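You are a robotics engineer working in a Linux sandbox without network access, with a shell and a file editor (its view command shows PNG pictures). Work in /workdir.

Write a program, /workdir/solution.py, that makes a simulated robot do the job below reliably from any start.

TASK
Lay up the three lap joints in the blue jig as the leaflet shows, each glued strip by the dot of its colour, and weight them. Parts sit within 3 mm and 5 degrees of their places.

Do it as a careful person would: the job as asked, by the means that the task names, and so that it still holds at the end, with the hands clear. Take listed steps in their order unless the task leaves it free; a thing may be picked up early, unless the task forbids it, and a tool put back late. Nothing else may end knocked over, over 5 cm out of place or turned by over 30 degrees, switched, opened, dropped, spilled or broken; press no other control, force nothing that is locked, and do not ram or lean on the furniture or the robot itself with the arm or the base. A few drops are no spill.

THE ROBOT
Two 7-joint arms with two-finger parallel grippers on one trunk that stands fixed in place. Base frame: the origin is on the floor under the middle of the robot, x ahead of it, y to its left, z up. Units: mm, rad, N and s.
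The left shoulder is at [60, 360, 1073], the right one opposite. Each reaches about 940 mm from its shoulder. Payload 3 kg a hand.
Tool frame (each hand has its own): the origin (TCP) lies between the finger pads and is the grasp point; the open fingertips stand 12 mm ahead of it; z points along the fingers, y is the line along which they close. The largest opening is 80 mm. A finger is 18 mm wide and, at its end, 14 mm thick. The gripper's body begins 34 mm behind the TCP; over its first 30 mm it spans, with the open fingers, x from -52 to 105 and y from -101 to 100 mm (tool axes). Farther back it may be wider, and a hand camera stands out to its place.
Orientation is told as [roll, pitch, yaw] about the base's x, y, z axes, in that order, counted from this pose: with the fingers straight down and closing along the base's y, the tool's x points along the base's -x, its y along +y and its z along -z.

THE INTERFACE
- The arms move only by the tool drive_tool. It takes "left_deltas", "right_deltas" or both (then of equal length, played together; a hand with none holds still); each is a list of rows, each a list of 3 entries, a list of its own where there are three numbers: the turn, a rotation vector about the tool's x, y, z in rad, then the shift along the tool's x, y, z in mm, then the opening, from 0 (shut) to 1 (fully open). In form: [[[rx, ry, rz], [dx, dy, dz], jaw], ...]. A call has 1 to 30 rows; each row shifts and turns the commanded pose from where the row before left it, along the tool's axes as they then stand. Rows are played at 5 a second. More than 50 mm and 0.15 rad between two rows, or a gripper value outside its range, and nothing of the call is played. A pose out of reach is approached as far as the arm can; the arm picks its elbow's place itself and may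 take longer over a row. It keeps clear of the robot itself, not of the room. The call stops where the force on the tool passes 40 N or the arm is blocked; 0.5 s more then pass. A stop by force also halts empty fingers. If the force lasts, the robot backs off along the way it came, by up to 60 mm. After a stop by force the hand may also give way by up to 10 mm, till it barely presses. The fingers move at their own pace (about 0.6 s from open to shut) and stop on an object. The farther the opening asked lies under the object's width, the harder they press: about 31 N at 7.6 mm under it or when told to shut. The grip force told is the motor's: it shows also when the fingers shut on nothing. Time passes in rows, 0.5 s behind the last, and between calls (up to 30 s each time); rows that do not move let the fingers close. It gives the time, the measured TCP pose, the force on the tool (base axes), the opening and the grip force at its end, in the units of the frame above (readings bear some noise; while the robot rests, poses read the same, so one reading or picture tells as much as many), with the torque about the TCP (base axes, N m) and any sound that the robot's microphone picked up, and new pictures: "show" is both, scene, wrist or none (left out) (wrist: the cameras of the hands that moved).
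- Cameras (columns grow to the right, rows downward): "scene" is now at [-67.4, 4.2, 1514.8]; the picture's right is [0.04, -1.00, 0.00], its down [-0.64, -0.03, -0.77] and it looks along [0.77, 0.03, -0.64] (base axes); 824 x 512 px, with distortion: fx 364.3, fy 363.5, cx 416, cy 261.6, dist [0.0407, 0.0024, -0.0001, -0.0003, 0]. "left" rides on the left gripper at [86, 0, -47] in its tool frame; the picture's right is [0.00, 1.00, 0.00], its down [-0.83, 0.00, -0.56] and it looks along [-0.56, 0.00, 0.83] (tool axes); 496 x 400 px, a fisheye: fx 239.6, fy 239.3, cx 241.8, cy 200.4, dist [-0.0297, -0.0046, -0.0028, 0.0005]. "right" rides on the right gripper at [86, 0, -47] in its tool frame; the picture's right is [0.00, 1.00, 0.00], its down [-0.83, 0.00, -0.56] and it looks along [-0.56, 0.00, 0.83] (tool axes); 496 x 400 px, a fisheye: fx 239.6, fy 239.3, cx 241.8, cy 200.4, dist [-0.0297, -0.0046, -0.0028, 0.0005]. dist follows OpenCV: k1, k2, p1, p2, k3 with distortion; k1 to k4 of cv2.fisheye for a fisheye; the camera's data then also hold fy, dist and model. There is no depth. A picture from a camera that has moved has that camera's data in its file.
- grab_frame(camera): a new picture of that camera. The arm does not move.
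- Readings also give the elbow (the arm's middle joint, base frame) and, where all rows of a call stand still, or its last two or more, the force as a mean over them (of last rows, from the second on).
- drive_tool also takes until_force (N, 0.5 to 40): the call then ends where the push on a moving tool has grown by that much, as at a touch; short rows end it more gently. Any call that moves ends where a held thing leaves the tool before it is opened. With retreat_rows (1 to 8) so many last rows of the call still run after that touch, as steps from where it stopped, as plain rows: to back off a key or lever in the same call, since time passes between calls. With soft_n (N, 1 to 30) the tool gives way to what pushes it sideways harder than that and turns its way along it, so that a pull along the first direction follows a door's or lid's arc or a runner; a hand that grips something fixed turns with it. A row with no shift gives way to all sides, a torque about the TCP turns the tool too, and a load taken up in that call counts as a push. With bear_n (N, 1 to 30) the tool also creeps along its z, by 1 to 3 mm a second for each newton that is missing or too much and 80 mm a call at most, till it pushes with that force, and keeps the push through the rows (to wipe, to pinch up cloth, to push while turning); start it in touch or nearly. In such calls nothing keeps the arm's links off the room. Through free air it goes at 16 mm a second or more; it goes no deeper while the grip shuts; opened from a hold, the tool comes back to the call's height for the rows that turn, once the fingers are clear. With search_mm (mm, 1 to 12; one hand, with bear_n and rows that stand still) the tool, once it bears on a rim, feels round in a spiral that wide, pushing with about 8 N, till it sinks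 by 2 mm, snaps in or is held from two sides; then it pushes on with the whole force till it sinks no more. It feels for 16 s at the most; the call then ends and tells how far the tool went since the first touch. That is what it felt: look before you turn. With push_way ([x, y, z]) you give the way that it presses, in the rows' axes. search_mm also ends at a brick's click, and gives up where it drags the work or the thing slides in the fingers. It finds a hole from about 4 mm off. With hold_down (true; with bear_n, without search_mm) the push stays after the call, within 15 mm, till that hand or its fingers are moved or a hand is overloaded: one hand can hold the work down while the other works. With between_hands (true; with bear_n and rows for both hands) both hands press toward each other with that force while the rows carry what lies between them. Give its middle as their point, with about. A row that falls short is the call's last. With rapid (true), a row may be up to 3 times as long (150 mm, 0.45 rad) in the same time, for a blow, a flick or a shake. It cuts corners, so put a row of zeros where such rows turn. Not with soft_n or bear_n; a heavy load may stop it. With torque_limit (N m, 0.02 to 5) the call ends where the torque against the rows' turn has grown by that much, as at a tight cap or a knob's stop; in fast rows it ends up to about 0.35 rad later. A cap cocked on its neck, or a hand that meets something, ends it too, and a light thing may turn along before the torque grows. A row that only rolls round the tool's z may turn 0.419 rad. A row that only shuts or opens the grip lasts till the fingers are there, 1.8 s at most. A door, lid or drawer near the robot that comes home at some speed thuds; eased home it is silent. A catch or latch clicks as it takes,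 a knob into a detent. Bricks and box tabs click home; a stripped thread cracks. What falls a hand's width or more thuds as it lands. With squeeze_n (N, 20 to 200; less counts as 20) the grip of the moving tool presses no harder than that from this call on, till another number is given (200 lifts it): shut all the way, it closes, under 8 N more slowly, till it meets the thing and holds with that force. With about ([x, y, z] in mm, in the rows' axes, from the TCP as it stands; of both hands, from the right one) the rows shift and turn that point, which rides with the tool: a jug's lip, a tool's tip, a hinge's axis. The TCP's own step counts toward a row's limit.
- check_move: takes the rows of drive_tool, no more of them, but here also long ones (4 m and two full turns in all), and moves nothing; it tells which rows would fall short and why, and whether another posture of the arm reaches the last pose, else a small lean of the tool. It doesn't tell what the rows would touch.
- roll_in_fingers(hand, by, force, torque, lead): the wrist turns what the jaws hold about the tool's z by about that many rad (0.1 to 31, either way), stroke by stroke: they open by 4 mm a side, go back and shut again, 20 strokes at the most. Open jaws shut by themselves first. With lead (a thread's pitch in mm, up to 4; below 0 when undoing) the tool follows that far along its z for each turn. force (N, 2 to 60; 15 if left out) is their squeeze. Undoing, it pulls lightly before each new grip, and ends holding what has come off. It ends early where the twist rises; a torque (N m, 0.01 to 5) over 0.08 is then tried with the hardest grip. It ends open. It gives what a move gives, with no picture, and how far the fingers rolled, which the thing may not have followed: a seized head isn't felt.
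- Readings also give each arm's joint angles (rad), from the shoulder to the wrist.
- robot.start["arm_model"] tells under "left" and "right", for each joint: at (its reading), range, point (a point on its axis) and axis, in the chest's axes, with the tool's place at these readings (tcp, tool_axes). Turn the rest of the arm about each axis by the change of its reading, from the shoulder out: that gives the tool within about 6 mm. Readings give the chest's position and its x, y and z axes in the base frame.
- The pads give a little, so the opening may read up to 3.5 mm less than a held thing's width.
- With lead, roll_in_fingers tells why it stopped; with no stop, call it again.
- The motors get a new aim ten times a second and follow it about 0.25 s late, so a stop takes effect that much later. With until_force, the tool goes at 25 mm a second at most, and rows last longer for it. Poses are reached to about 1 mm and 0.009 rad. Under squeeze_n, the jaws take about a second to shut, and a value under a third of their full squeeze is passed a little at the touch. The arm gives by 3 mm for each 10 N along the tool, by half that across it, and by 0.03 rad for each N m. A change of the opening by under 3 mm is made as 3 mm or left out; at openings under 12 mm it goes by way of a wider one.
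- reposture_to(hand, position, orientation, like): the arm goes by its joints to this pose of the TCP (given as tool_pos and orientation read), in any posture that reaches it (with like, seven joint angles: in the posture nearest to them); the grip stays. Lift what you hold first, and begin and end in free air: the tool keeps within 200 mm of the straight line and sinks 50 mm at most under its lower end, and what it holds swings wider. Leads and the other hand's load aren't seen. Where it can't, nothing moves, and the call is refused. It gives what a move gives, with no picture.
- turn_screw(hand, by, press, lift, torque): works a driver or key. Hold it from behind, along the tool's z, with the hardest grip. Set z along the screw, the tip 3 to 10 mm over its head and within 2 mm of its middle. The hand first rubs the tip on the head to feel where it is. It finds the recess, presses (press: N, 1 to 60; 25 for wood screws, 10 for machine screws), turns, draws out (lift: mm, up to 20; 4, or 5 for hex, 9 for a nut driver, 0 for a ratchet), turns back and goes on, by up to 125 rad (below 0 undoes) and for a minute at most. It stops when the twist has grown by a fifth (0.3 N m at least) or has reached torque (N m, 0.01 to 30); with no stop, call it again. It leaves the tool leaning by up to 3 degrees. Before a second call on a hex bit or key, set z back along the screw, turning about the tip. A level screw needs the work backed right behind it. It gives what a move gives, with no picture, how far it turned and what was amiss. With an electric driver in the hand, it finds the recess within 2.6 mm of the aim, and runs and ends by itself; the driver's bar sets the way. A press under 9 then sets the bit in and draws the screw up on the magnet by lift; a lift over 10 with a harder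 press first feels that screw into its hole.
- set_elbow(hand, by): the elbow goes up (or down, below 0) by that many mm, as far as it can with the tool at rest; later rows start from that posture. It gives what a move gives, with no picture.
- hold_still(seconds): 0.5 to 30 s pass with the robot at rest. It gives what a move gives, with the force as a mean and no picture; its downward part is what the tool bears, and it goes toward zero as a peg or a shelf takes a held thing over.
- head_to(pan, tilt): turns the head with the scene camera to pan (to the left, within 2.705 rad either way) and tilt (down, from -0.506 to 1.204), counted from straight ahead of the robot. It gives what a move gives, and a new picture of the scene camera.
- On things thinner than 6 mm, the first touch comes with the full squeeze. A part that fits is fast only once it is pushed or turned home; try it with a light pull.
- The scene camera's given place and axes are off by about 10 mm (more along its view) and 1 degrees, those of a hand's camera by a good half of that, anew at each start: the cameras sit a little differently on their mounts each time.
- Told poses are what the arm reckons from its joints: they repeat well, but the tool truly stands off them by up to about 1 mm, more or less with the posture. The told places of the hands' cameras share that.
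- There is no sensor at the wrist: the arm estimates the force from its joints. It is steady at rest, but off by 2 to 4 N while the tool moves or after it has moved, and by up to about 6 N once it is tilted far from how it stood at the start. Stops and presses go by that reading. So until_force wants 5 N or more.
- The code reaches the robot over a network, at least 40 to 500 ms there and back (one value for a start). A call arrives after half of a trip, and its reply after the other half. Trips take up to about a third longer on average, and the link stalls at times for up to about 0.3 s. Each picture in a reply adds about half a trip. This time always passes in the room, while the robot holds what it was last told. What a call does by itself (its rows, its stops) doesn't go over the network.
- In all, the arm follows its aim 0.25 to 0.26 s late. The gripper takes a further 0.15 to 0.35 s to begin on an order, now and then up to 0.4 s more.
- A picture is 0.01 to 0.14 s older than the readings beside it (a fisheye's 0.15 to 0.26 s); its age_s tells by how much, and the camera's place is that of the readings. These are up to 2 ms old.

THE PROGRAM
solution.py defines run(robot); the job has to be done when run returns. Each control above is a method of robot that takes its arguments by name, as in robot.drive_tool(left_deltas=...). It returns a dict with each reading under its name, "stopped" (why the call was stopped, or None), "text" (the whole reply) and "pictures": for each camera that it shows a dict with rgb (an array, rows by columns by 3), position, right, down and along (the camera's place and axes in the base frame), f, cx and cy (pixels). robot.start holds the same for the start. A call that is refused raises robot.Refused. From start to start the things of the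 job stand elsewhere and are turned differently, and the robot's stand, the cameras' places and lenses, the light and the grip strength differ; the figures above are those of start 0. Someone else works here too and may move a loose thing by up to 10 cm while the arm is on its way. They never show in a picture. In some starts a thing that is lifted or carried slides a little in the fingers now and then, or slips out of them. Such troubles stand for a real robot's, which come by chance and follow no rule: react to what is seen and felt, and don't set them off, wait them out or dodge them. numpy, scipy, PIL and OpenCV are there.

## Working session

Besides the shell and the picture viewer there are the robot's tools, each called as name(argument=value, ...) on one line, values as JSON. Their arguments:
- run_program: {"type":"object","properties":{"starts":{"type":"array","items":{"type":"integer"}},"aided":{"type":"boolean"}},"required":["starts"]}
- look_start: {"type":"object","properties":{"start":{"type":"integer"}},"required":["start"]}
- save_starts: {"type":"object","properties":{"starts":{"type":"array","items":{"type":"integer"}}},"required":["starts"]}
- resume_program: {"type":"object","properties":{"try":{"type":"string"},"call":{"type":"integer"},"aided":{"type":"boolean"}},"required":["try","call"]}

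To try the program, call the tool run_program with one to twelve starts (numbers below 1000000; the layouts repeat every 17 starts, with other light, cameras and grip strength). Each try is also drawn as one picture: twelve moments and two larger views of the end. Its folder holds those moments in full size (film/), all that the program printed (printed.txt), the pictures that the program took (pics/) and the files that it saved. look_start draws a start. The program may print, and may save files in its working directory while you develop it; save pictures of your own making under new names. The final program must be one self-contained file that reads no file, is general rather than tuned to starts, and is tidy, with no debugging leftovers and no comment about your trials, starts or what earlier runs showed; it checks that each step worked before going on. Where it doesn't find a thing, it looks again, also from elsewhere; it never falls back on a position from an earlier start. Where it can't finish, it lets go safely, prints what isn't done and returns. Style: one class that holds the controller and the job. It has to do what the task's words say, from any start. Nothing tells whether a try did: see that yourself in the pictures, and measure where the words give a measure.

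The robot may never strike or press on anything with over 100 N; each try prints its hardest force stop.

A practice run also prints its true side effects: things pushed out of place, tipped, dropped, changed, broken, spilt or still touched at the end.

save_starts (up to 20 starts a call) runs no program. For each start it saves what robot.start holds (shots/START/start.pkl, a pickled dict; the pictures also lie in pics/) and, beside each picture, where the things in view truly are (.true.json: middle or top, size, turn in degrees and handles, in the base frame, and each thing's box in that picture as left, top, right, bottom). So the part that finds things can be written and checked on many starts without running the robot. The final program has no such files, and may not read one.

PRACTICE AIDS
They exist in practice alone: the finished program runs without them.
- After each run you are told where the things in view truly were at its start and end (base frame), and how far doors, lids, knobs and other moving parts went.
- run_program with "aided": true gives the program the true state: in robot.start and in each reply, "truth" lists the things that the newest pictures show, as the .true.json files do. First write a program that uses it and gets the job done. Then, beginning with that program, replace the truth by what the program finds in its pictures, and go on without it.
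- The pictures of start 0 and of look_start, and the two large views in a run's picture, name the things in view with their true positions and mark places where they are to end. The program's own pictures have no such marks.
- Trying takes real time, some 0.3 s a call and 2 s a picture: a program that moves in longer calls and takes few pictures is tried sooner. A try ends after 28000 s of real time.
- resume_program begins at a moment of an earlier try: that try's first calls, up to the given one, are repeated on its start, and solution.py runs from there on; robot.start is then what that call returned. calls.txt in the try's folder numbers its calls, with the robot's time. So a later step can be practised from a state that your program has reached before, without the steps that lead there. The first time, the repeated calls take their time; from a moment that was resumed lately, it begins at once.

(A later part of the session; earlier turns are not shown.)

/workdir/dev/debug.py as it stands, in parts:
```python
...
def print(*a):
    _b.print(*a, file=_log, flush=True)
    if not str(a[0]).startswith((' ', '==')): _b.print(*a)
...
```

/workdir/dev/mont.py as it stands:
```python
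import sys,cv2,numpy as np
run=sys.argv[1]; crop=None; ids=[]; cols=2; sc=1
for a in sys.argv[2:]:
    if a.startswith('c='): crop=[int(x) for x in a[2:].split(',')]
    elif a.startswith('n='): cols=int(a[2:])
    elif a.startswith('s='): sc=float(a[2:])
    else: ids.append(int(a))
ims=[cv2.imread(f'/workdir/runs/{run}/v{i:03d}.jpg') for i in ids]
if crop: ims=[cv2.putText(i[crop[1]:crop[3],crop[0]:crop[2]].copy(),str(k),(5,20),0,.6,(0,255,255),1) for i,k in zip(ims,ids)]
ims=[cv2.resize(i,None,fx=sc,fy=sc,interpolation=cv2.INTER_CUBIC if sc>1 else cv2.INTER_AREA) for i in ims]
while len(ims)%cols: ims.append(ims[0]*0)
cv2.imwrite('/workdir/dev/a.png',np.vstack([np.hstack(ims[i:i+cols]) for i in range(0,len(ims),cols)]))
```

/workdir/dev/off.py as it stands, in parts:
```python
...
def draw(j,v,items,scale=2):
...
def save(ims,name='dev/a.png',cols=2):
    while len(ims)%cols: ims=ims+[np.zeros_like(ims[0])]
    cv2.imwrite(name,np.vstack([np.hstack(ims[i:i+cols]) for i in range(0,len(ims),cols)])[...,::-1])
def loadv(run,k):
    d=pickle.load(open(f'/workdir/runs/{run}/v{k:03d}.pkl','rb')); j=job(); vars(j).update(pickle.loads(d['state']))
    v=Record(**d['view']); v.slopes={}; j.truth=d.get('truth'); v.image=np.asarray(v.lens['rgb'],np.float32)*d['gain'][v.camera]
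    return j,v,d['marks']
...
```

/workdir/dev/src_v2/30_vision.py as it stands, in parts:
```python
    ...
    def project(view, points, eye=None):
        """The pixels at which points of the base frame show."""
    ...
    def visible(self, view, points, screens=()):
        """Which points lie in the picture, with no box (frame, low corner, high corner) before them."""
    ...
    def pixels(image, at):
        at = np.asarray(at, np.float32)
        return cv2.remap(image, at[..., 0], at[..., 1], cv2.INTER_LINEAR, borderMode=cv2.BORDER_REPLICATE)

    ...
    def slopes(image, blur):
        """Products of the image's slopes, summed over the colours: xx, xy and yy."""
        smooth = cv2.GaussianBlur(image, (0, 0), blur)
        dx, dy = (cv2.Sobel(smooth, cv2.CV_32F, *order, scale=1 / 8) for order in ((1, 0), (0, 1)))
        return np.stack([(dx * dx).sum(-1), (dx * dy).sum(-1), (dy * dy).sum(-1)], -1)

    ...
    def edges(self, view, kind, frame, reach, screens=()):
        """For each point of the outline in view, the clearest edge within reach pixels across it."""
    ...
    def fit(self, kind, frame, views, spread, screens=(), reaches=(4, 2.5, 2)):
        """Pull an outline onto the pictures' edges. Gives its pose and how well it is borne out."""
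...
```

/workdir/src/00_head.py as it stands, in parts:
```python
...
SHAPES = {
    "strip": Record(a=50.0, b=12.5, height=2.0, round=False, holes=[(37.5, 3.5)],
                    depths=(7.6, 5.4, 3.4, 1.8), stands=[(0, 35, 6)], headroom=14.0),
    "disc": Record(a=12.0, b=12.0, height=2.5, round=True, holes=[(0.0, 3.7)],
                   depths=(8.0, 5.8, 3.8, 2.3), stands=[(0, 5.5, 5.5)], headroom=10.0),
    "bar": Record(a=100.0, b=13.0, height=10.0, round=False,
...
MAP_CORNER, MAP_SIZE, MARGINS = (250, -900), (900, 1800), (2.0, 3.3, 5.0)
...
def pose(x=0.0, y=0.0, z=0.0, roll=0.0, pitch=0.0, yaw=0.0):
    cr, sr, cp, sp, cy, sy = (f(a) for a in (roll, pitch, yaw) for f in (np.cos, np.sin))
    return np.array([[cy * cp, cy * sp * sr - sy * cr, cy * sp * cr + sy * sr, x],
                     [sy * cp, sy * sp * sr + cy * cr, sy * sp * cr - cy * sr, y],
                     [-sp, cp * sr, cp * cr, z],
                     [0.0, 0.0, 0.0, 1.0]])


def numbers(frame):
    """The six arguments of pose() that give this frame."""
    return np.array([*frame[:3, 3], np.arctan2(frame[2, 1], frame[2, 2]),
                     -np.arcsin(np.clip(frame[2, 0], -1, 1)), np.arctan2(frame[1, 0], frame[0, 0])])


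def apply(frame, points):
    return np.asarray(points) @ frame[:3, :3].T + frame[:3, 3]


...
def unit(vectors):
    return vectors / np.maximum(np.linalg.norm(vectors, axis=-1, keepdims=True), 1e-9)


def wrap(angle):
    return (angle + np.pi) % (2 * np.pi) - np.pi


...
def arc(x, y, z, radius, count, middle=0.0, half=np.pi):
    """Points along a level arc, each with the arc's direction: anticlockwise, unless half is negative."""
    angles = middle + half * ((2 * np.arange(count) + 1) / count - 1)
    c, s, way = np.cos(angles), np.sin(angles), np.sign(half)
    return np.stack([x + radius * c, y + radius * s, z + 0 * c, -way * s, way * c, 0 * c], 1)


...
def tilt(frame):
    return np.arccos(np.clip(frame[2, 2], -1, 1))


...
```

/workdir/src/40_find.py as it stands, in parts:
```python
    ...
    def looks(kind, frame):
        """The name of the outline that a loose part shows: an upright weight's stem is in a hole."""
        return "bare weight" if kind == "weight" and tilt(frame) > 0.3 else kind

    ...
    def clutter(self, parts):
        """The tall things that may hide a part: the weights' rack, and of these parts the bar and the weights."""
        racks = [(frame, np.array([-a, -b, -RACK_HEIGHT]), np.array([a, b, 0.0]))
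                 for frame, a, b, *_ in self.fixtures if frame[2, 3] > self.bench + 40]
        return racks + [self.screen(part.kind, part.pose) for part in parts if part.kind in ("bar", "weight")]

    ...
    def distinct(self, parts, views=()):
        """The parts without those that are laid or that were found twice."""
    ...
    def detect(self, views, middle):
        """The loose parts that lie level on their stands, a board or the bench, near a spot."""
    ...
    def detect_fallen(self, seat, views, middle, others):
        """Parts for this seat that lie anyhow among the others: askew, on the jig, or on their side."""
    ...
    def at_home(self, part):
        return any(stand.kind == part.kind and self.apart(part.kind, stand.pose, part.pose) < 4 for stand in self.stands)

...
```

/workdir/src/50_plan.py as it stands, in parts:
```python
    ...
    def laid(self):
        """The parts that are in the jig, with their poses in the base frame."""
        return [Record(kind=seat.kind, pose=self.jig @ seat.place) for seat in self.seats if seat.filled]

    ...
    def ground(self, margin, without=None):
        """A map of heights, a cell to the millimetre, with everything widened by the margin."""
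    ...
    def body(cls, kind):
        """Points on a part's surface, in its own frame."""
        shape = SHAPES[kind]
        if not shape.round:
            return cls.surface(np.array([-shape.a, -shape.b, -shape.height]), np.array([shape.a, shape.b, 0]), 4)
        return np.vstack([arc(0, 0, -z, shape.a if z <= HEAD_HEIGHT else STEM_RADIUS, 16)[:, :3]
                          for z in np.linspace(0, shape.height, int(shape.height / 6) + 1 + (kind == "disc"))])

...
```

```bash
cd /workdir && awk '/== LAY glued orange/{f=1} /== LAY glued silver/{f=0} f' runs/016_start6/log.txt | grep -v "truth" | sed -n '10,75p' | sed 's/miss \[[^]]*\]//; s/stopped in row//; s/the force on the tool changed.*/touch/' | cut -c1-150
```

```text
  taken
   t239.9 l [666.60 317.40 867.90 | 0.1 0.2 -106.0]  F [1.2, 0.7, -0.7] w 23.9 sp 200  
   t243.5 l [694.00 127.60 872.90 | -0.1 0.3 -96.2]  F [0.9, 1.6, 0.4] w 0.0 sp 131 NOT THERE DROPPED (practice) 
   t244.4 l [693.40 127.40 928.40 | -0.1 0.3 -96.2]  F [1.2, 0.1, 0.7] w 0.0 sp 129  
   t248.8 l [665.40 181.50 999.70 | -0.4 5.8 0.0]  F [1.4, -0.1, -0.5] w 79.9 sp 139  
   t251.5 l [598.30 154.30 979.40 | -0.2 -17.2 17.1]  F [0.5, 0.5, 1.0] w 79.9 sp 268  
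   t255.7 l [679.40 189.80 960.00 | -0.4 -0.1 -57.6]  F [0.8, -0.9, -1.6] w 79.9 sp 156  
  detect [684.8  180.62] v36 14.9s lacking []
      strip orange True [676.15 229.07 840.15 | 4.2 0.6 66.2] sup 0.99 False
      strip orange False [689.67 170.98 839.88 | 1.4 -11.1 -111.8] sup 0.77 False
      strip orange True [710.37 122.30 843.21 | 2.2 -6.2 157.2] sup 0.76 False
      TRUE glued copper strip [677.0, 230.0, 839.0] yaw -113.0 tilt 0 [838.0, 841.0] in jig [-280.  -34.  -15.]
  TAKE left cost 10.4 grip [10.74 -0.00 7.34 | 0.0 -5.0 180.0] spins 0 0 part [710.37 122.30 843.21 | 2.2 -6.2 157.2]
   t275.1 l [679.30 189.50 959.90 | -0.3 -0.1 -57.4]  F [1.5, 0.1, -1.6] w 79.9 sp 157  
   t277.9 l [701.30 126.60 929.40 | -2.4 1.4 -22.6]  F [2.1, 0.3, 1.2] w 34.6 sp 116  
    v37 fit strip [710.55 122.23 843.12 | 3.0 -6.1 157.1] d [-0.20 -0.00 -0.07 | 0.9 0.0 -0.1] sup 0.70 [0.4 0.1 1.  1.  1. ]
   t281.5 l [701.70 126.20 874.30 | -3.0 1.1 -22.8]  F [0.7, 0.1, 0.4] w 34.6 sp 120  
    v38 fit strip [710.71 122.32 842.98 | 3.9 -6.3 157.2] d [-0.13 -0.16 -0.11 | 0.9 -0.2 0.1] sup 0.67 [0.4 0.  0.9 1.  1. ]
   t283.5 l [701.10 126.40 861.60 | -4.1 1.4 -22.3]  F [1.4, -0.4, 0.5] w 34.6 sp 119  
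   t285.7 l [702.20 126.30 852.10 | -3.8 1.2 -22.2]  F [2.3, 0.1, 1.2] w 34.6 sp 119 NOT THERE  7 (left hand): touch
   t286.4 l [702.40 126.40 853.50 | -3.9 1.2 -22.2]  F [2.6, -1.6, -0.3] w 34.6 sp 119  
   t287.6 l [702.40 126.40 853.50 | -3.9 1.2 -22.2]  F [2.5, -1.6, -0.3] w 0.0 sp 119  
   t288.8 l [702.40 126.40 853.50 | -3.9 1.2 -22.2]  F [2.6, -1.6, -0.3] w 34.0 sp 119  
   t290.5 l [702.80 126.50 893.20 | -3.9 1.2 -22.2]  F [1.1, 0.2, 0.8] w 34.0 sp 118  
  TAKE FAILED
   t291.3 l [702.40 126.80 929.40 | -3.8 1.2 -22.2]  F [1.3, -0.2, -0.6] w 34.0 sp 115  
   t293.7 l [690.20 122.70 999.30 | 0.1 5.6 0.1]  F [2.3, 0.7, -1.3] w 79.9 sp 98  
   t296.4 l [625.10 95.70 980.20 | -0.1 -17.3 17.5]  F [1.5, -0.9, -1.4] w 79.9 sp 218  
   t300.6 l [706.10 131.10 959.50 | -0.4 -0.0 -57.4]  F [0.7, 1.4, 0.2] w 79.9 sp 114  
  detect [710.37 122.3 ] v41 15.1s lacking []
      strip orange True [676.55 229.48 840.12 | 1.5 1.8 66.3] sup 0.99 False
      TRUE glued copper strip [677.0, 230.0, 839.0] yaw -113.0 tilt 0 [838.0, 841.0] in jig [-280.  -34.  -15.]
  TAKE left cost 38.3 grip [15.07 -0.00 10.94 | 0.0 5.0 180.0] spins 0 0 part [676.55 229.48 841.42 | 1.5 1.8 66.3]
   t319.6 l [705.80 130.90 959.50 | -0.4 -0.0 -57.2]  F [-0.2, 1.2, 0.9] w 79.9 sp 114  
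   t322.8 l [683.70 243.30 930.00 | -1.5 3.1 -113.9]  F [2.0, -1.7, 0.1] w 34.6 sp 166  
    v42 fit strip [676.36 229.65 840.86 | 0.9 0.5 66.5] d [0.09 0.23 -0.56 | -0.6 -1.3 0.2] sup 0.98 [1.  0.9 1.  1.  1. ]
   t326.4 l [682.20 243.50 873.20 | -1.1 4.4 -113.7]  F [1.1, -0.7, 0.5] w 34.6 sp 174  
    v43 fit strip [676.38 229.84 839.71 | 0.3 0.4 66.5] d [-0.81 0.04 -1.15 | -0.6 -0.1 0.0] sup 0.95 [1.  0.9 0.9 1.  0.9]
   t328.5 l [682.00 243.60 861.10 | -0.7 4.6 -113.6]  F [1.5, -0.3, 0.8] w 34.6 sp 176  
   t331.0 l [681.90 243.90 850.70 | -0.2 4.8 -113.6]  F [0.3, -0.1, 1.9] w 34.4 sp 177 NOT THERE  7 (left hand): touch
   t331.7 l [682.00 243.80 851.70 | -0.2 4.8 -113.6]  F [1.2, -0.7, -0.4] w 34.6 sp 177  
   t332.9 l [682.00 243.80 851.70 | -0.2 4.8 -113.6]  F [1.2, -1.0, -0.1] w 23.8 sp 177  
  taken
   t333.7 l [681.80 243.40 864.00 | -0.2 4.8 -113.6]  F [0.7, -0.8, 0.6] w 0.0 sp 178 NOT THERE  3 (left hand): the held thing left the tool; the comm
   t334.7 l [681.50 243.60 927.90 | -0.3 4.7 -113.6]  F [1.5, -1.2, -0.4] w 0.0 sp 174  
   t339.2 l [660.50 239.00 999.90 | 0.0 5.8 0.1]  F [0.3, -0.6, -0.1] w 79.9 sp 156  
   t342.0 l [595.00 213.10 979.30 | 0.1 -17.2 17.2]  F [2.5, -0.2, -0.3] w 79.9 sp 292  
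   t346.1 l [675.60 247.90 959.70 | -0.3 -0.0 -57.5]  F [1.9, -1.5, 0.2] w 79.9 sp 173  
  detect [680.22 239.23] v46 16.0s lacking []
      strip orange True [674.63 229.57 840.16 | 5.1 0.8 67.3] sup 0.97 False
      strip orange True [710.10 122.01 843.48 | 1.8 -5.8 156.6] sup 0.77 False
      TRUE glued copper strip [675.0, 230.0, 839.0] yaw -113.0 tilt 0 [838.0, 841.0] in jig [-280.  -36.  -15.]
  TAKE left cost 18.4 grip [10.74 -0.00 7.34 | 0.0 -5.0 180.0] spins 0 0 part [710.10 122.01 843.48 | 1.8 -5.8 156.6]
   t367.1 l [675.50 247.80 959.80 | -0.3 -0.1 -57.3]  F [1.8, -1.9, -0.3] w 79.9 sp 173  
   t369.6 l [701.20 127.00 928.30 | -1.6 1.1 -23.2]  F [2.4, -0.1, 0.0] w 33.7 sp 117  
    v47 fit strip [710.72 122.50 843.44 | 1.9 -5.9 157.3] d [-0.38 -0.69 0.02 | 0.2 -0.1 0.7] sup 0.68 [0.4 0.  1.  1.  0.9]
   t373.2 l [701.90 126.10 873.20 | -1.7 1.0 -22.5]  F [2.4, -1.2, 0.2] w 33.7 sp 120  
    v48 fit strip [710.68 122.52 843.13 | 2.7 -6.3 157.2] d [-0.98 -0.02 -0.31 | 0.8 -0.4 -0.1] sup 0.68 [0.4 0.1 1.  1.  0.9]
   t375.0 l [702.30 126.50 862.70 | -2.6 1.0 -22.0]  F [0.2, 0.3, 0.4] w 33.7 sp 120  
   t377.2 l [700.80 127.00 851.60 | -2.6 1.7 -22.7]  F [-0.4, 1.0, 6.9] w 33.7 sp 119  
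   t378.6 l [701.80 127.60 850.50 | -2.3 1.5 -22.7]  F [2.2, 1.7, 4.9] w 0.0 sp 119  
   t380.1 l [701.70 127.40 851.40 | -2.2 1.4 -22.7]  F [1.7, -0.3, 2.3] w 33.8 sp 119  
   t381.9 l [701.00 127.00 888.70 | -2.8 1.7 -22.7]  F [2.1, -1.9, 0.9] w 34.0 sp 118  
  TAKE FAILED
 GAVE UP too many scans
```

```bash
cd /workdir && python dev/mont.py 016_start6 34 35 36 38 n=2 s=0.75
```

```text
(no output)
```

View /workdir/dev/a.png

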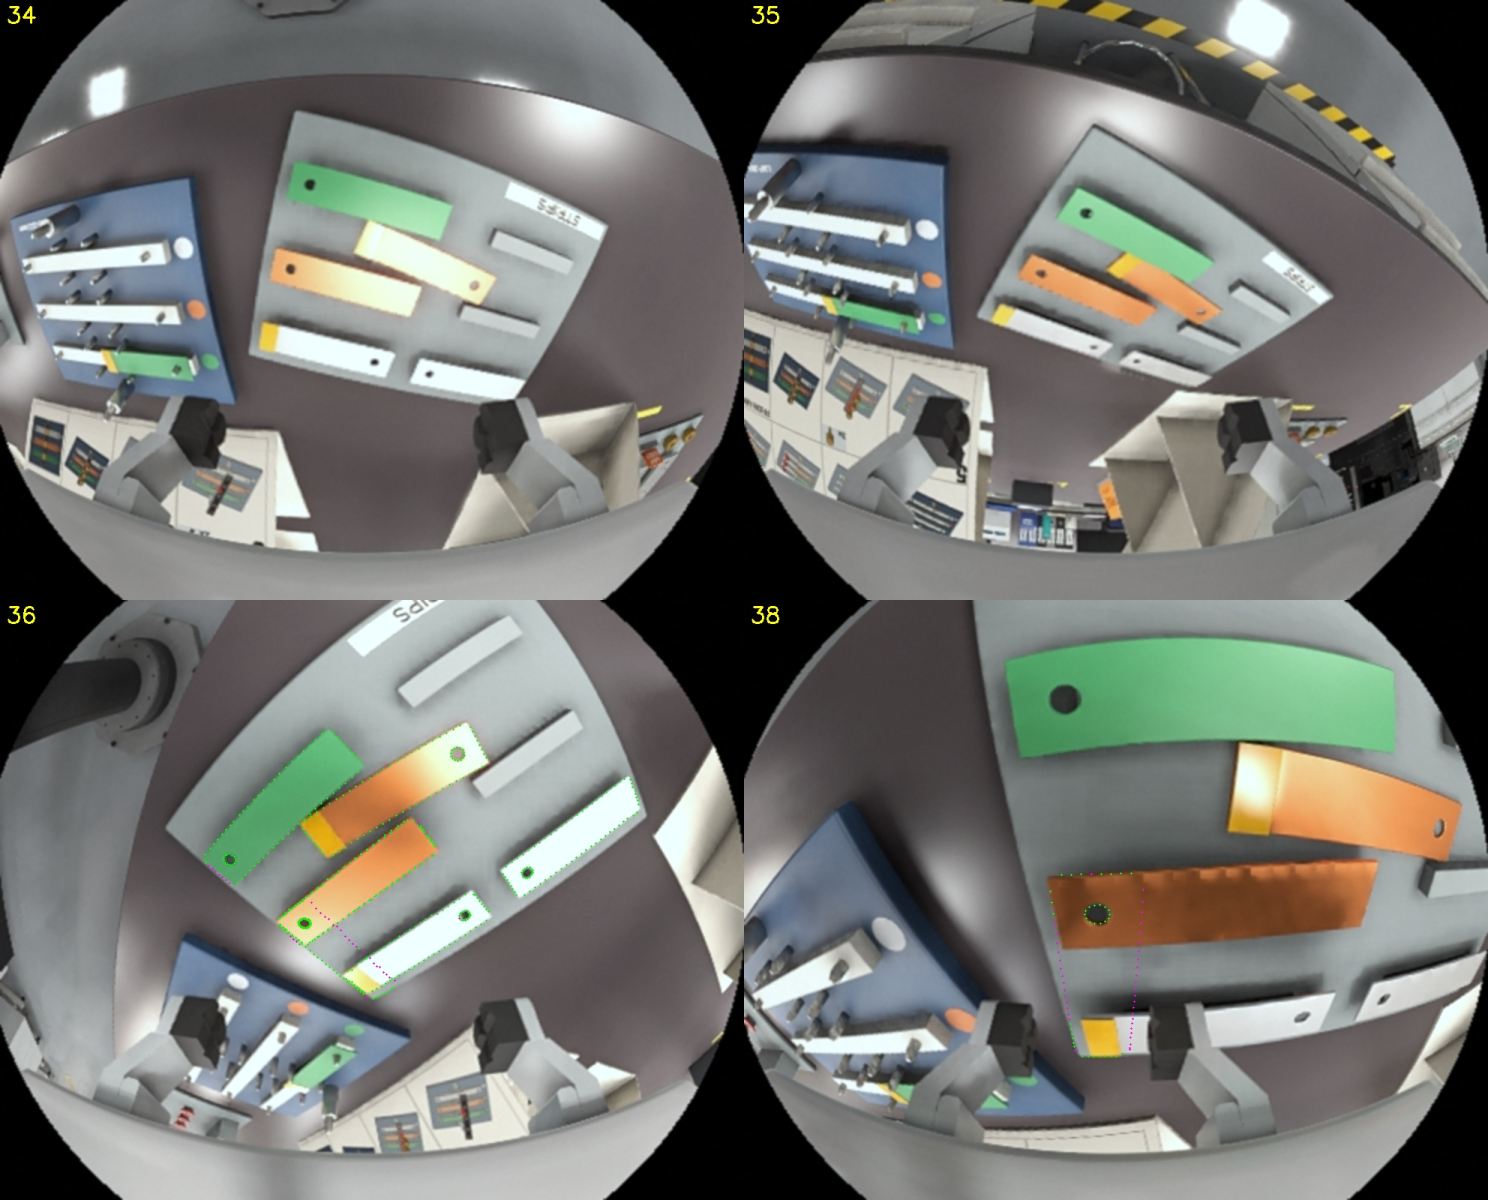

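```bash
cd /workdir && f() { sed 's/miss \[[^]]*\]//; s/stopped in row//; s/the force on the tool changed.*/touch/' | cut -c1-210; }; grep -B8 -A3 "held thing" runs/013_start48/log.txt | grep -v " fit " | f; echo; awk '/held thing/{n++} n>=1' runs/013_start48/log.txt | awk '/TAKE/{t++} t==1' | grep -v " fit " | head -12 | f; echo; awk '/held thing/{n++} n>=1' runs/013_start43/log.txt | awk '/TAKE/{t++} t==1' | grep -v " fit " | head -10 | f; echo; grep -A12 -E "TAKE.*cost (3[0-9]|4[0-9])" runs/016_start[06]/log.txt -h | grep -E "TAKE|taken| w (2[0-9]|0)\.|touch|changed" | f
```

```text
   t268.3 r [660.00 -133.50 929.60 | 0.2 -10.2 83.9]  F [0.8, -0.3, -0.7] w 32.6 sp 178  
   t270.6 r [624.60 140.60 929.90 | 0.0 0.1 87.8]  F [0.7, 0.0, -0.6] w 32.6 sp 49  
   t274.2 r [625.10 141.90 873.00 | -0.1 -0.0 87.8]  F [0.3, -0.4, 0.0] w 32.6 sp 52  
   t276.0 r [625.20 143.00 862.40 | -0.1 -0.0 87.8]  F [0.4, -0.6, 0.0] w 32.6 sp 51  
   t278.0 r [624.70 142.80 850.30 | -0.1 -0.0 87.8]  F [-0.1, -0.6, 0.1] w 32.6 sp 51  
   t278.8 r [624.40 142.80 850.30 | 0.0 -0.0 87.8]  F [0.1, -1.2, 0.1] w 24.1 sp 51 NOT THERE  1 (right hand): the force on the tool passed its limit at 40 N (the readings are from after the 
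   t279.6 r [624.50 143.00 860.90 | 0.0 -0.0 87.8]  F [-0.6, -1.2, -1.3] w 24.1 sp 51 NOT THERE  2 (right hand): the held thing left the tool; the commanded pose is now the measured one 
  taken
   t283.2 r [759.80 -108.10 929.00 | 0.1 -0.1 89.6]  F [0.0, 0.1, -0.6] w 24.1 sp 60  

  TAKE right cost 4.3 grip [18.00 0.00 4.94 | 0.0 -5.0 180.0] spins 0 0 part [683.57 152.30 847.39 | 0.0 0.0 -91.9]
   t299.6 r [682.40 133.80 930.50 | -0.1 -4.9 87.8]  F [0.6, -1.6, -1.1] w 34.3 sp 22  
   t303.1 r [683.80 135.30 874.00 | -0.1 -5.0 87.9]  F [-0.2, 0.1, -0.8] w 34.3 sp 23  
   t304.9 r [682.80 137.10 863.90 | -0.1 -5.0 87.9]  F [-0.2, 0.1, -0.2] w 34.3 sp 22  
   t306.9 r [683.40 135.40 851.20 | -0.1 -5.0 87.9]  F [0.1, 1.0, -0.3] w 34.3 sp 23  
   t308.0 r [683.40 135.40 851.20 | -0.1 -5.0 87.9]  F [-0.6, 1.0, 0.7] w 24.1 sp 23  
   t310.0 r [683.40 136.30 891.00 | 0.0 -4.9 87.9]  F [-0.8, -0.2, -1.2] w 24.1 sp 22  
  taken
   t313.1 r [709.20 -113.20 930.00 | 0.1 -5.2 89.6]  F [-1.0, -0.9, -1.4] w 24.1 sp 116  
   t316.7 r [710.40 -112.30 878.80 | -0.2 -4.7 89.6]  F [-0.6, -0.8, -1.0] w 24.1 sp 118  
   t318.4 r [710.40 -113.60 874.90 | -0.2 -5.3 90.0]  F [-0.6, -0.4, 0.1] w 24.1 sp 119  
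      misfit 0.24 [0.25 0.06 12.59 | 0.2 0.5 0.0]

  TAKE right cost 3.8 grip [14.00 0.00 10.94 | 0.0 -5.0 180.0] spins 0 0 part [700.39 110.33 839.85 | 0.0 0.0 -76.4]
   t414.7 l [430.20 479.50 1130.40 | 0.2 0.1 0.0]  F [-0.2, -1.7, 1.4] w 79.8 sp 319  
   t415.6 r [428.90 -478.90 1132.20 | -0.3 -0.0 -0.2]  F [-0.5, 1.7, 1.1] w 80.0 sp 319  
   t420.8 r [704.30 96.00 928.40 | 0.2 -4.6 103.5]  F [-0.2, 1.1, 1.1] w 33.6 sp 21  
   t424.8 r [704.00 96.40 872.00 | 0.2 -5.1 104.9]  F [-0.1, 1.4, 2.1] w 33.6 sp 23  
   t427.0 r [703.90 96.10 861.00 | 0.2 -5.1 105.0]  F [-1.0, 1.1, 1.8] w 33.6 sp 24  
   t428.9 r [703.80 96.20 851.40 | 0.1 -5.1 104.9]  F [-1.9, 1.5, 2.7] w 33.6 sp 24  
   t430.2 r [703.80 96.20 851.40 | 0.1 -5.1 104.9]  F [-1.9, 0.6, 1.9] w 23.7 sp 24  
   t432.3 r [703.80 96.10 891.30 | 0.1 -5.1 104.9]  F [-1.5, 1.1, -1.1] w 23.7 sp 24  
  taken

  TAKE right cost 33.1 grip [0.00 0.00 9.70 | 0.0 -0.0 0.0] spins 84 174 part [712.49 -89.87 832.93 | 0.0 -0.0 0.6]
   t510.8 r [713.70 -89.20 842.70 | -0.2 -0.2 84.4]  F [-1.4, 1.0, 6.7] w 22.8 sp 100  
  taken
   t512.4 r [712.50 -89.40 867.00 | 0.0 -0.1 84.4]  F [0.2, 1.1, -1.3] w 22.8 sp 101  
   t516.0 r [659.40 -30.60 890.10 | 0.3 -0.0 84.4]  F [0.0, 0.8, -0.1] w 0.0 sp 122 NOT THERE DROPPED (practice) 
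   t516.7 r [659.10 -30.50 928.90 | 0.0 -0.2 84.3]  F [0.5, 1.4, -0.6] w 0.0 sp 121  
  TAKE left cost 46.5 grip [-28.32 0.96 10.99 | 5.2 14.9 -178.7] spins 0 0 part [763.93 221.73 840.45 | 2.5 -7.2 104.1]
   t604.2 l [726.20 95.00 931.60 | -0.2 -5.0 -89.1]  F [0.4, 0.4, -0.2] w 0.0 sp 93  
   t615.9 l [769.10 192.10 845.60 | 2.8 22.4 -75.9]  F [-2.0, 0.3, 3.6] w 23.8 sp 46  
  taken
   t617.5 l [769.60 192.50 871.90 | 3.0 22.4 -75.8]  F [0.5, -0.6, -0.3] w 23.8 sp 47  
   t618.3 l [768.80 191.40 872.00 | 3.0 22.4 -75.8]  F [0.8, -0.4, -1.4] w 23.8 sp 47  
  TAKE left cost 39.9 grip [-2.82 0.00 11.58 | 0.0 -10.0 0.0] spins 0 0 part [726.99 257.52 848.43 | 0.0 -0.0 -89.0]
   t741.0 l [726.40 259.80 859.80 | 0.2 -10.0 -88.8]  F [1.2, -0.2, 2.3] w 23.8 sp 139  
  taken
   t742.2 l [726.10 259.80 876.70 | 0.1 -10.0 -88.8]  F [0.1, -0.6, -0.9] w 23.8 sp 139  
   t745.8 l [709.30 8.80 894.00 | 0.0 -9.9 -90.1]  F [-0.5, 0.1, 0.4] w 23.8 sp 85  
  TAKE left cost 41.0 grip [-24.93 -0.00 10.94 | 0.0 5.0 180.0] spins 0 0 part [747.91 83.99 853.04 | -2.4 3.9 79.5]
   t150.8 l [743.10 60.80 866.00 | 2.4 0.7 -99.8]  F [1.5, -1.3, 1.7] w 23.8 sp 69  
  taken
   t152.1 l [742.60 60.90 890.10 | 2.4 0.7 -99.8]  F [2.3, -0.9, -0.4] w 23.8 sp 70  
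   t153.0 l [743.70 61.20 889.90 | 2.4 0.7 -99.8]  F [1.4, -0.3, 0.6] w 23.8 sp 69  
  TAKE left cost 38.3 grip [15.07 -0.00 10.94 | 0.0 5.0 180.0] spins 0 0 part [676.55 229.48 841.42 | 1.5 1.8 66.3]
   t331.0 l [681.90 243.90 850.70 | -0.2 4.8 -113.6]  F [0.3, -0.1, 1.9] w 34.4 sp 177 NOT THERE  7 (left hand): touch
   t332.9 l [682.00 243.80 851.70 | -0.2 4.8 -113.6]  F [1.2, -1.0, -0.1] w 23.8 sp 177  
  taken
   t333.7 l [681.80 243.40 864.00 | -0.2 4.8 -113.6]  F [0.7, -0.8, 0.6] w 0.0 sp 178 NOT THERE  3 (left hand): the held thing left the tool; the commanded pose is now the measured one 
   t334.7 l [681.50 243.60 927.90 | -0.3 4.7 -113.6]  F [1.5, -1.2, -0.4] w 0.0 sp 174  
  TAKE right cost 34.1 grip [0.00 0.00 9.70 | 0.0 -0.0 0.0] spins 42 138 part [685.24 -416.92 847.49 | 0.0 0.0 -0.0]
   t507.2 r [685.60 -416.80 856.90 | 0.0 -0.2 42.2]  F [-1.2, 0.6, 1.5] w 22.3 sp 180  
  taken
   t508.6 r [685.80 -416.80 876.70 | 0.0 -0.2 42.2]  F [-1.5, -1.7, 0.1] w 22.3 sp 179  
  TAKE right cost 33.5 grip [0.00 0.00 9.70 | 0.0 -0.0 0.0] spins 324 138 part [683.88 -306.53 847.59 | 0.0 0.0 -0.1]
   t520.2 r [693.90 -308.80 927.30 | 0.1 -0.2 44.3]  F [-0.4, 0.5, 0.7] w 0.0 sp 168  
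   t531.5 r [684.40 -306.90 857.70 | -0.1 -0.1 -36.1]  F [-0.1, 1.4, 0.8] w 22.7 sp 181  
  taken
   t532.7 r [684.60 -307.10 869.60 | -0.1 -0.1 -36.1]  F [-1.2, -0.5, -0.2] w 22.7 sp 180  
   t536.1 r [710.00 -132.50 888.50 | 0.0 0.1 47.5]  F [-1.9, 0.2, 1.5] w 22.7 sp 118  
  TAKE right cost 33.3 grip [0.00 0.00 9.70 | 0.0 -0.0 0.0] spins 18 174 part [667.91 -322.06 840.12 | 0.0 0.0 -0.5]
   t603.0 r [669.40 -321.60 850.00 | 0.0 -0.1 17.2]  F [-0.3, 0.0, 5.6] w 22.9 sp 197  
  taken
   t604.4 r [668.60 -321.60 867.20 | 0.0 -0.0 17.2]  F [-0.4, -1.6, 0.6] w 22.9 sp 198  
   t607.1 r [659.50 -131.90 889.10 | 0.0 -0.0 83.9]  F [-0.8, 0.5, 0.8] w 22.9 sp 165  
  TAKE right cost 34.8 grip [17.32 -1.40 6.59 | -12.0 4.9 179.0] spins 0 0 part [751.19 -80.61 865.78 | -27.9 5.7 -85.9]
   t671.4 l [772.90 263.60 928.30 | -0.2 -0.2 -105.3]  F [0.9, -0.3, -0.3] w 0.0 sp 84  
  TAKE FAILED
```

```bash
cd /workdir && cat > dev/scans.py <<'EOF'
# the scans after drops, with the truth
from off import *
import re,os
COL=dict(laminate='green',copper='orange',aluminium='silver')
def scans(*pats):
    out=[]
    for pat in pats:
        for run in sorted(glob.glob(f'/workdir/runs/{pat}*')):
            name=os.path.basename(run); lay=None
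            for l in open(run+'/log.txt'):
                if l.startswith('== LAY'): lay=l[7:].strip()
                m=re.match(r'  detect \[(.*?)\] v(\d+)',l)
                if m and lay: out.append((name,int(m[2]),np.array([float(x) for x in m[1].split()]),lay))
    return out
def load(name,k):
    L=[loadv(name,i) for i in (k-2,k-1,k)]; j=L[-1][0]; truth={}
    for q,_,_ in L:
        for t in q.truth or ():
            kind=t['name'].split()[-1]
            if kind in SHAPES: truth[t['name'],tuple(t['centre'])]=Record(kind=kind,name=t['name'],at=np.array(t['centre']),yaw=t['yaw'],tilt=t['tilt'])
    return j,[v for _,v,_ in L],list(truth.values())
def centre(p): return apply(p.pose,(0,0,-SHAPES[p.kind].height/2))
def match(p,truth):
    for t in truth:
        if t.kind==p.kind and np.linalg.norm(centre(p)-t.at)<(9 if p.kind=='weight' else 4.5):
            if p.kind in('strip','bar') and abs(wrap(2*(numbers(p.pose)[5]-np.radians(t.yaw))))>0.2: continue
            return t
EOF
cat > dev/t17.py <<'EOF'
from scans import *
from multiprocessing import Pool
cv2.setNumThreads(1)
def work(s):
    name,k,spot,lay=s; j,views,truth=load(name,k); seat=[x for x in j.seats if x.name==lay][0]
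    homes=[p for p in j.loose if j.at_home(p)]
    found=j.detect(views,spot); others=[p for p in found if j.at_home(p)]+j.laid()
    found=[p for p in found if not j.at_home(p)]
    found+=j.detect_fallen(seat,views,spot,others)
    return s,found,others
if __name__=='__main__':
    S=scans('015','016'); S=[s for s in S if not (s[0]=='015_start1' and s[1]>23) and not (s[0]=='015_start7' and 70<s[1]<90)]; print(len(S))
    with Pool(2) as p: R=p.map(work,S,1)
    pickle.dump(R,open('/tmp/cands.pkl','wb'))
EOF
cd dev && time OMP_NUM_THREADS=1 OPENBLAS_NUM_THREADS=1 python t17.py
```

```text
53
real	8m33.547s
user	16m26.485s
sys	0m24.607s
```

```bash
cd /workdir && cat > dev/t18.py <<'EOF'
from scans import *
R=pickle.load(open('/tmp/cands.pkl','rb'))
def face(kind):
    if kind=='disc': return arc(0,0,0,8,16)[:,:3]
    if kind=='weight': return np.array([(0,0,-z) for z in range(6,25,2)],float)
    if kind=='strip': return np.array([(x,y,0) for x in list(range(-33,30,3))+[45] for y in (-8.5,0,8.5)],float)
    return np.array([(x+d,y,0) for x in (-69,-25,25,69) for d in (-8,-4,0,4,8) for y in (-8,0,8)],float)
rows=[]
for (name,k,spot,lay),found,others in R:
    j,views,truth=load(name,k); j.loose=[p for p in others if hasattr(p,'support')]; j.fixtures_=j.fixtures
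    scr=j.clutter(others); j.fixtures=[]; G=j.ground(-1.5); j.fixtures=j.fixtures_
    for p in j.distinct(found,views):
        pts=apply(p.pose,j.body(p.kind)); i,jj=np.clip(np.rint(pts[:,:2]-MAP_CORNER).astype(int),0,np.array(MAP_SIZE)-1).T
        sunk=np.mean(G[jj,i]-pts[:,2]>3)
        per=[];pl=[];gz=[]
        for v in views:
            f=j.edges(v,j.looks(p.kind,p.pose),p.pose,2,scr); per.append(np.mean(f.good&(np.abs(f.offset)<1.3)) if len(f.good)>15 else np.nan)
            P=apply(p.pose,face(p.kind)); seen=j.visible(v,P,scr)
            if 0.8 not in v.slopes: v.slopes[0.8]=j.slopes(v.image,0.8)
            s=j.pixels(v.slopes[0.8],j.project(v,P)[None])[0]; c=j.pixels(v.image,j.project(v,P)[None])[0]
            g=np.sqrt(s[:,0]+s[:,2]); med=np.median(c[seen],0) if seen.sum()>4 else 0
            pl.append((np.mean(g[seen]<14),np.mean(np.linalg.norm(c[seen]-med,axis=1)<0.3*np.linalg.norm(med)+10)) if seen.sum()>4 else (np.nan,np.nan))
            gz.append(unit(v.eye[:3,3]-p.pose[:3,3])@p.pose[:3,2])
        f=j.fit(j.looks(p.kind,p.pose),p.pose,views,np.zeros(6),scr,(2,))
        t=match(p,truth)
        rows.append((p.kind,t is not None,f"{name[1:3]}_{name[9:]} v{k} {p.kind} {p.colour} sup {p.support:.2f} minrun {min(f.shares.values()):.1f} sunk {sunk:.2f} views {np.round(per,1)} flat {np.round([a for a,b in pl],1)} same {np.round([b for a,b in pl],1)} gz {np.round(gz,1)} tilt {np.degrees(tilt(p.pose)):.0f} z {p.pose[2,3]:.0f}"+(f" T{t.tilt}" if t else ''),sunk,p.support))
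pickle.dump(rows,open('/tmp/rows.pkl','wb'))
for kind in SHAPES:
    T=[r for r in rows if r[0]==kind and r[1]]; F=[r for r in rows if r[0]==kind and not r[1]]
    print('==',kind,'true',len(T),'false',len(F),'false not sunk',sum(r[3]<0.15 for r in F))
    for r in sorted(T,key=lambda r:r[4])[:7]+[r for r in T if r[3]>0.05]: print('T',r[2])
    for r in sorted([r for r in F if r[3]<0.15],key=lambda r:-r[4])[:12]: print('F',r[2])
EOF
cd dev && python t18.py
```

```text
== strip true 61 false 38 false not sunk 20
T 16_0 v99 strip green sup 0.82 minrun 0.4 sunk 0.00 views [0.9 0.8 0.9] flat [1.  0.8 1. ] same [1. 1. 1.] gz [0.9 0.7 0.9] tilt 0 z 846 T4
T 16_0 v110 strip green sup 0.84 minrun 0.3 sunk 0.00 views [0.9 0.8 0.8] flat [1.  0.9 1. ] same [1. 1. 1.] gz [0.9 0.8 0.6] tilt 0 z 847 T4
T 15_0 v20 strip green sup 0.88 minrun 0.8 sunk 0.06 views [0.9 0.8 0.8] flat [0.9 0.5 1. ] same [1.  0.8 1. ] gz [0.8 0.6 0.6] tilt 0 z 839 T0
T 16_0 v88 strip green sup 0.89 minrun 0.8 sunk 0.02 views [0.9 0.9 0.9] flat [1. 1. 1.] same [1. 1. 1.] gz [0.8 0.6 0.8] tilt 5 z 844 T4
T 15_7 v24 strip silver sup 0.93 minrun 0.7 sunk 0.00 views [0.9 0.9 1. ] flat [0.4 0.5 0.3] same [1. 1. 1.] gz [0.7 0.5 0.5] tilt 1 z 849 T0
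T 15_6 v64 strip green sup 0.93 minrun 0.7 sunk 0.00 views [1.  0.9 1. ] flat [1. 1. 1.] same [1. 1. 1.] gz [1.  0.9 0.9] tilt 26 z 844 T151
T 16_0 v17 strip green sup 0.93 minrun 0.7 sunk 0.00 views [1.  1.  0.9] flat [1. 1. 1.] same [1. 1. 1.] gz [1.  0.8 0.9] tilt 0 z 848 T0
T 15_0 v20 strip green sup 0.88 minrun 0.8 sunk 0.06 views [0.9 0.8 0.8] flat [0.9 0.5 1. ] same [1.  0.8 1. ] gz [0.8 0.6 0.6] tilt 0 z 839 T0
T 16_0 v39 strip silver sup 1.00 minrun 1.0 sunk 0.40 views [1. 1. 1.] flat [0.9 0.3 1. ] same [1. 1. 1.] gz [0.7 0.4 0.7] tilt 2 z 847 T0
T 16_6 v53 strip silver sup 0.94 minrun 0.7 sunk 0.39 views [1.  0.7 1. ] flat [1.  0.7 1. ] same [1. 1. 1.] gz [0.7 0.4 0.7] tilt 1 z 847 T0
F 16_6 v84 strip silver sup 0.93 minrun 0.8 sunk 0.00 views [0.8 1.  1. ] flat [0.2 0.  0. ] same [0.9 1.  1. ] gz [ 0.3 -0.   0. ] tilt 33 z 842
F 16_6 v53 strip silver sup 0.91 minrun 0.7 sunk 0.00 views [1.  0.7 1. ] flat [0.  0.8 0. ] same [1. 1. 1.] gz [-0.  -0.3 -0. ] tilt 43 z 850
F 16_6 v24 strip green sup 0.90 minrun 0.7 sunk 0.00 views [0.9 0.9 nan] flat [0.9 0.9 nan] same [1.  0.9 nan] gz [0.7 0.5 0.8] tilt 0 z 851
F 15_6 v64 strip green sup 0.90 minrun 0.6 sunk 0.01 views [1.  0.8 0.9] flat [0.  0.5 0. ] same [0.8 0.8 0.8] gz [-0.1 -0.4 -0.1] tilt 54 z 864
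F 16_0 v39 strip silver sup 0.87 minrun 0.7 sunk 0.06 views [1.  0.7 1. ] flat [0.  0.3 0. ] same [1. 1. 1.] gz [-0.1 -0.5  0. ] tilt 64 z 862
F 15_1 v20 strip silver sup 0.87 minrun 0.8 sunk 0.03 views [0.9 0.8 1. ] flat [0.  0.1 0. ] same [0.6 0.3 1. ] gz [-0.1 -0.4  0. ] tilt 60 z 846
F 16_0 v110 strip silver sup 0.86 minrun 0.5 sunk 0.00 views [0.8 0.8 0.8] flat [0.8 0.8 0.7] same [0.8 0.8 0.8] gz [0.8 0.8 0.6] tilt 0 z 847
F 16_0 v28 strip green sup 0.85 minrun 0.5 sunk 0.02 views [0.9 0.6 0.8] flat [0.9 0.5 0.8] same [1.  0.9 1. ] gz [0.7 0.5 0.6] tilt 0 z 844
F 16_0 v110 strip silver sup 0.83 minrun 0.7 sunk 0.00 views [1.  0.5 1. ] flat [0.  0.7 0. ] same [1. 1. 1.] gz [-0.1 -0.4 -0. ] tilt 53 z 849
F 16_1 v28 strip green sup 0.81 minrun 0.6 sunk 0.00 views [0.8 0.8 0.8] flat [0.9 0.7 0.9] same [1.  1.  0.9] gz [0.8 0.6 0.6] tilt 1 z 852
F 16_0 v45 strip green sup 0.81 minrun 0.6 sunk 0.03 views [0.9 0.7 0.7] flat [0.8 0.6 0.8] same [1.  0.9 1. ] gz [0.7 0.5 0.5] tilt 0 z 840
F 15_1 v20 strip green sup 0.80 minrun 0.7 sunk 0.00 views [0.9 0.6 0.8] flat [0.2 0.4 0.3] same [0.9 0.9 0.8] gz [ 0.  -0.4  0.1] tilt 54 z 862
== disc true 22 false 4 false not sunk 1
T 16_0 v74 disc None sup 0.88 minrun 0.8 sunk 0.00 views [1.  0.8 1. ] flat [1.  0.2 1. ] same [1. 1. 1.] gz [0.6 0.2 0.7] tilt 28 z 852 T30
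T 16_6 v133 disc None sup 0.93 minrun 0.9 sunk 0.00 views [1.  0.9 1. ] flat [0.9 0.4 1. ] same [1. 1. 1.] gz [0.7 0.5 0.8] tilt 0 z 839 T0
T 16_1 v66 disc None sup 0.95 minrun 0.9 sunk 0.00 views [1.  0.9 1. ] flat [1.  0.9 1. ] same [1. 1. 1.] gz [0.8 0.6 0.8] tilt 2 z 841 T0
T 16_6 v72 disc None sup 0.95 minrun 0.9 sunk 0.00 views [1.  0.9 1. ] flat [1. 1. 1.] same [1. 1. 1.] gz [0.9 0.7 1. ] tilt 0 z 840 T0
T 16_1 v55 disc None sup 0.96 minrun 0.9 sunk 0.00 views [1.  0.9 1. ] flat [1. 1. 1.] same [1. 1. 1.] gz [0.9 0.6 0.9] tilt 3 z 841 T0
T 15_7 v49 disc None sup 0.97 minrun 0.9 sunk 0.00 views [1.  0.9 1. ] flat [1. 1. 1.] same [1. 1. 1.] gz [0.9 0.7 0.9] tilt 2 z 841 T0
T 15_6 v45 disc None sup 0.99 minrun 1.0 sunk 0.00 views [1. 1. 1.] flat [1. 1. 1.] same [1. 1. 1.] gz [0.8 0.6 1. ] tilt 2 z 848 T0
F 16_6 v89 disc None sup 0.92 minrun 0.9 sunk 0.00 views [0.9 1.  nan] flat [0.3 0.5 nan] same [ 1.  1. nan] gz [0.7 0.5 0.8] tilt 0 z 844
== bar true 3 false 1 false not sunk 0
T 15_7 v128 bar None sup 0.82 minrun 0.2 sunk 0.01 views [0.9 0.8 0.9] flat [1. 1. 1.] same [1. 1. 1.] gz [0.9 0.7 1. ] tilt 5 z 838 T0
T 16_0 v122 bar None sup 0.88 minrun 0.5 sunk 0.00 views [1.  0.8 0.9] flat [1. 1. 1.] same [1. 1. 1.] gz [0.9 0.6 0.9] tilt 2 z 855 T0
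T 16_6 v89 bar None sup 0.89 minrun 0.7 sunk 0.00 views [1.  0.9 0.8] flat [1. 1. 1.] same [1.  1.  0.8] gz [0.9 0.7 0.9] tilt 5 z 855 T6
== weight true 12 false 4 false not sunk 2
T 16_1 v98 weight None sup 0.77 minrun 0.7 sunk 0.00 views [0.9 0.8 0.9] flat [0.7 0.8 0.6] same [0.9 0.8 0.8] gz [0.8 0.5 0.8] tilt 1 z 897 T0
T 16_6 v101 weight None sup 0.78 minrun 0.6 sunk 0.00 views [0.7 0.8 0.9] flat [0.  1.  0.2] same [1.  1.  0.9] gz [ 0.  -0.1 -0.5] tilt 89 z 844 T90
T 16_1 v83 weight None sup 0.78 minrun 0.6 sunk 0.00 views [0.7 0.8 0.9] flat [0.  1.  0.6] same [1.  1.  0.8] gz [-0.2 -0.1 -0.6] tilt 106 z 858 T108
T 16_6 v113 weight None sup 0.82 minrun 0.2 sunk 0.00 views [0.9 0.9 0.6] flat [0.8 0.8 0.5] same [0.9 0.9 1. ] gz [ 0.4  0.4 -0.1] tilt 90 z 844 T90
T 16_6 v133 weight None sup 0.82 minrun 0.6 sunk 0.00 views [0.6 0.9 1. ] flat [1.  1.  0.9] same [1. 1. 1.] gz [ 0.1  0.  -0.3] tilt 90 z 843 T90
T 16_1 v98 weight None sup 0.82 minrun 0.7 sunk 0.00 views [0.9 0.7 0.8] flat [0.8 0.9 0.6] same [0.9 1.  0.8] gz [-0.4 -0.2 -0.7] tilt 107 z 858 T108
T 16_6 v116 weight None sup 0.82 minrun 0.6 sunk 0.00 views [0.9 0.8 0.8] flat [0.  0.7 0.1] same [1.  0.9 0.7] gz [-0.3 -0.4 -0.7] tilt 87 z 845 T90
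T 16_0 v133 weight None sup 0.95 minrun 0.9 sunk 0.51 views [nan nan nan] flat [nan nan nan] same [nan nan nan] gz [0.8 0.5 0.7] tilt 4 z 907 T0
F 16_6 v124 weight None sup 0.85 minrun 0.6 sunk 0.02 views [0.8 nan 0.7] flat [nan nan  1.] same [nan nan  1.] gz [0.9 0.8 1. ] tilt 65 z 858
F 16_6 v119 weight None sup 0.76 minrun 0.0 sunk 0.00 views [0.5 0.5 0.6] flat [0.1 0.2 0.1] same [0.8 0.9 0.8] gz [ 0.1 -0.2  0. ] tilt 26 z 917
```

```bash
cd /workdir && cat > dev/t19.py <<'EOF'
from scans import *
R=pickle.load(open('/tmp/cands.pkl','rb')); ims=[]
for (name,k,spot,lay),found,others in R:
    if (name,k) not in (('016_start6',101),('016_start1',83),('016_start6',113),('016_start0',147)): continue
    j,views,truth=load(name,k); scr=j.clutter(others)
    for p in j.distinct(found,views):
        if p.kind=='weight' and tilt(p.pose)>1 and match(p,truth):
            print(name,k,N(p.pose),p.support)
            for v in views:
                im=draw(j,v,[('bare weight',p.pose,scr)],4); c=(j.project(v,centre(p))*4).astype(int); im=np.pad(im,((150,150),(150,150),(0,0)))
                ims.append(cv2.resize(im[c[1]:c[1]+300,c[0]:c[0]+300],(400,400)))
save(ims,'/workdir/dev/a.png',3)
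EOF
cd dev && python t19.py
```

```text
016_start0 147 [683.97 20.91 864.88 | 10.4 87.4 100.7] 0.8435374149659863
016_start1 83 [726.56 -50.96 858.47 | -171.4 74.2 -38.2] 0.7779289493575208
016_start6 101 [637.40 -215.97 844.49 | 35.0 88.2 150.0] 0.7769200433796708
016_start6 113 [637.55 -215.93 843.63 | 180.0 89.8 -65.1] 0.815370016456973
```

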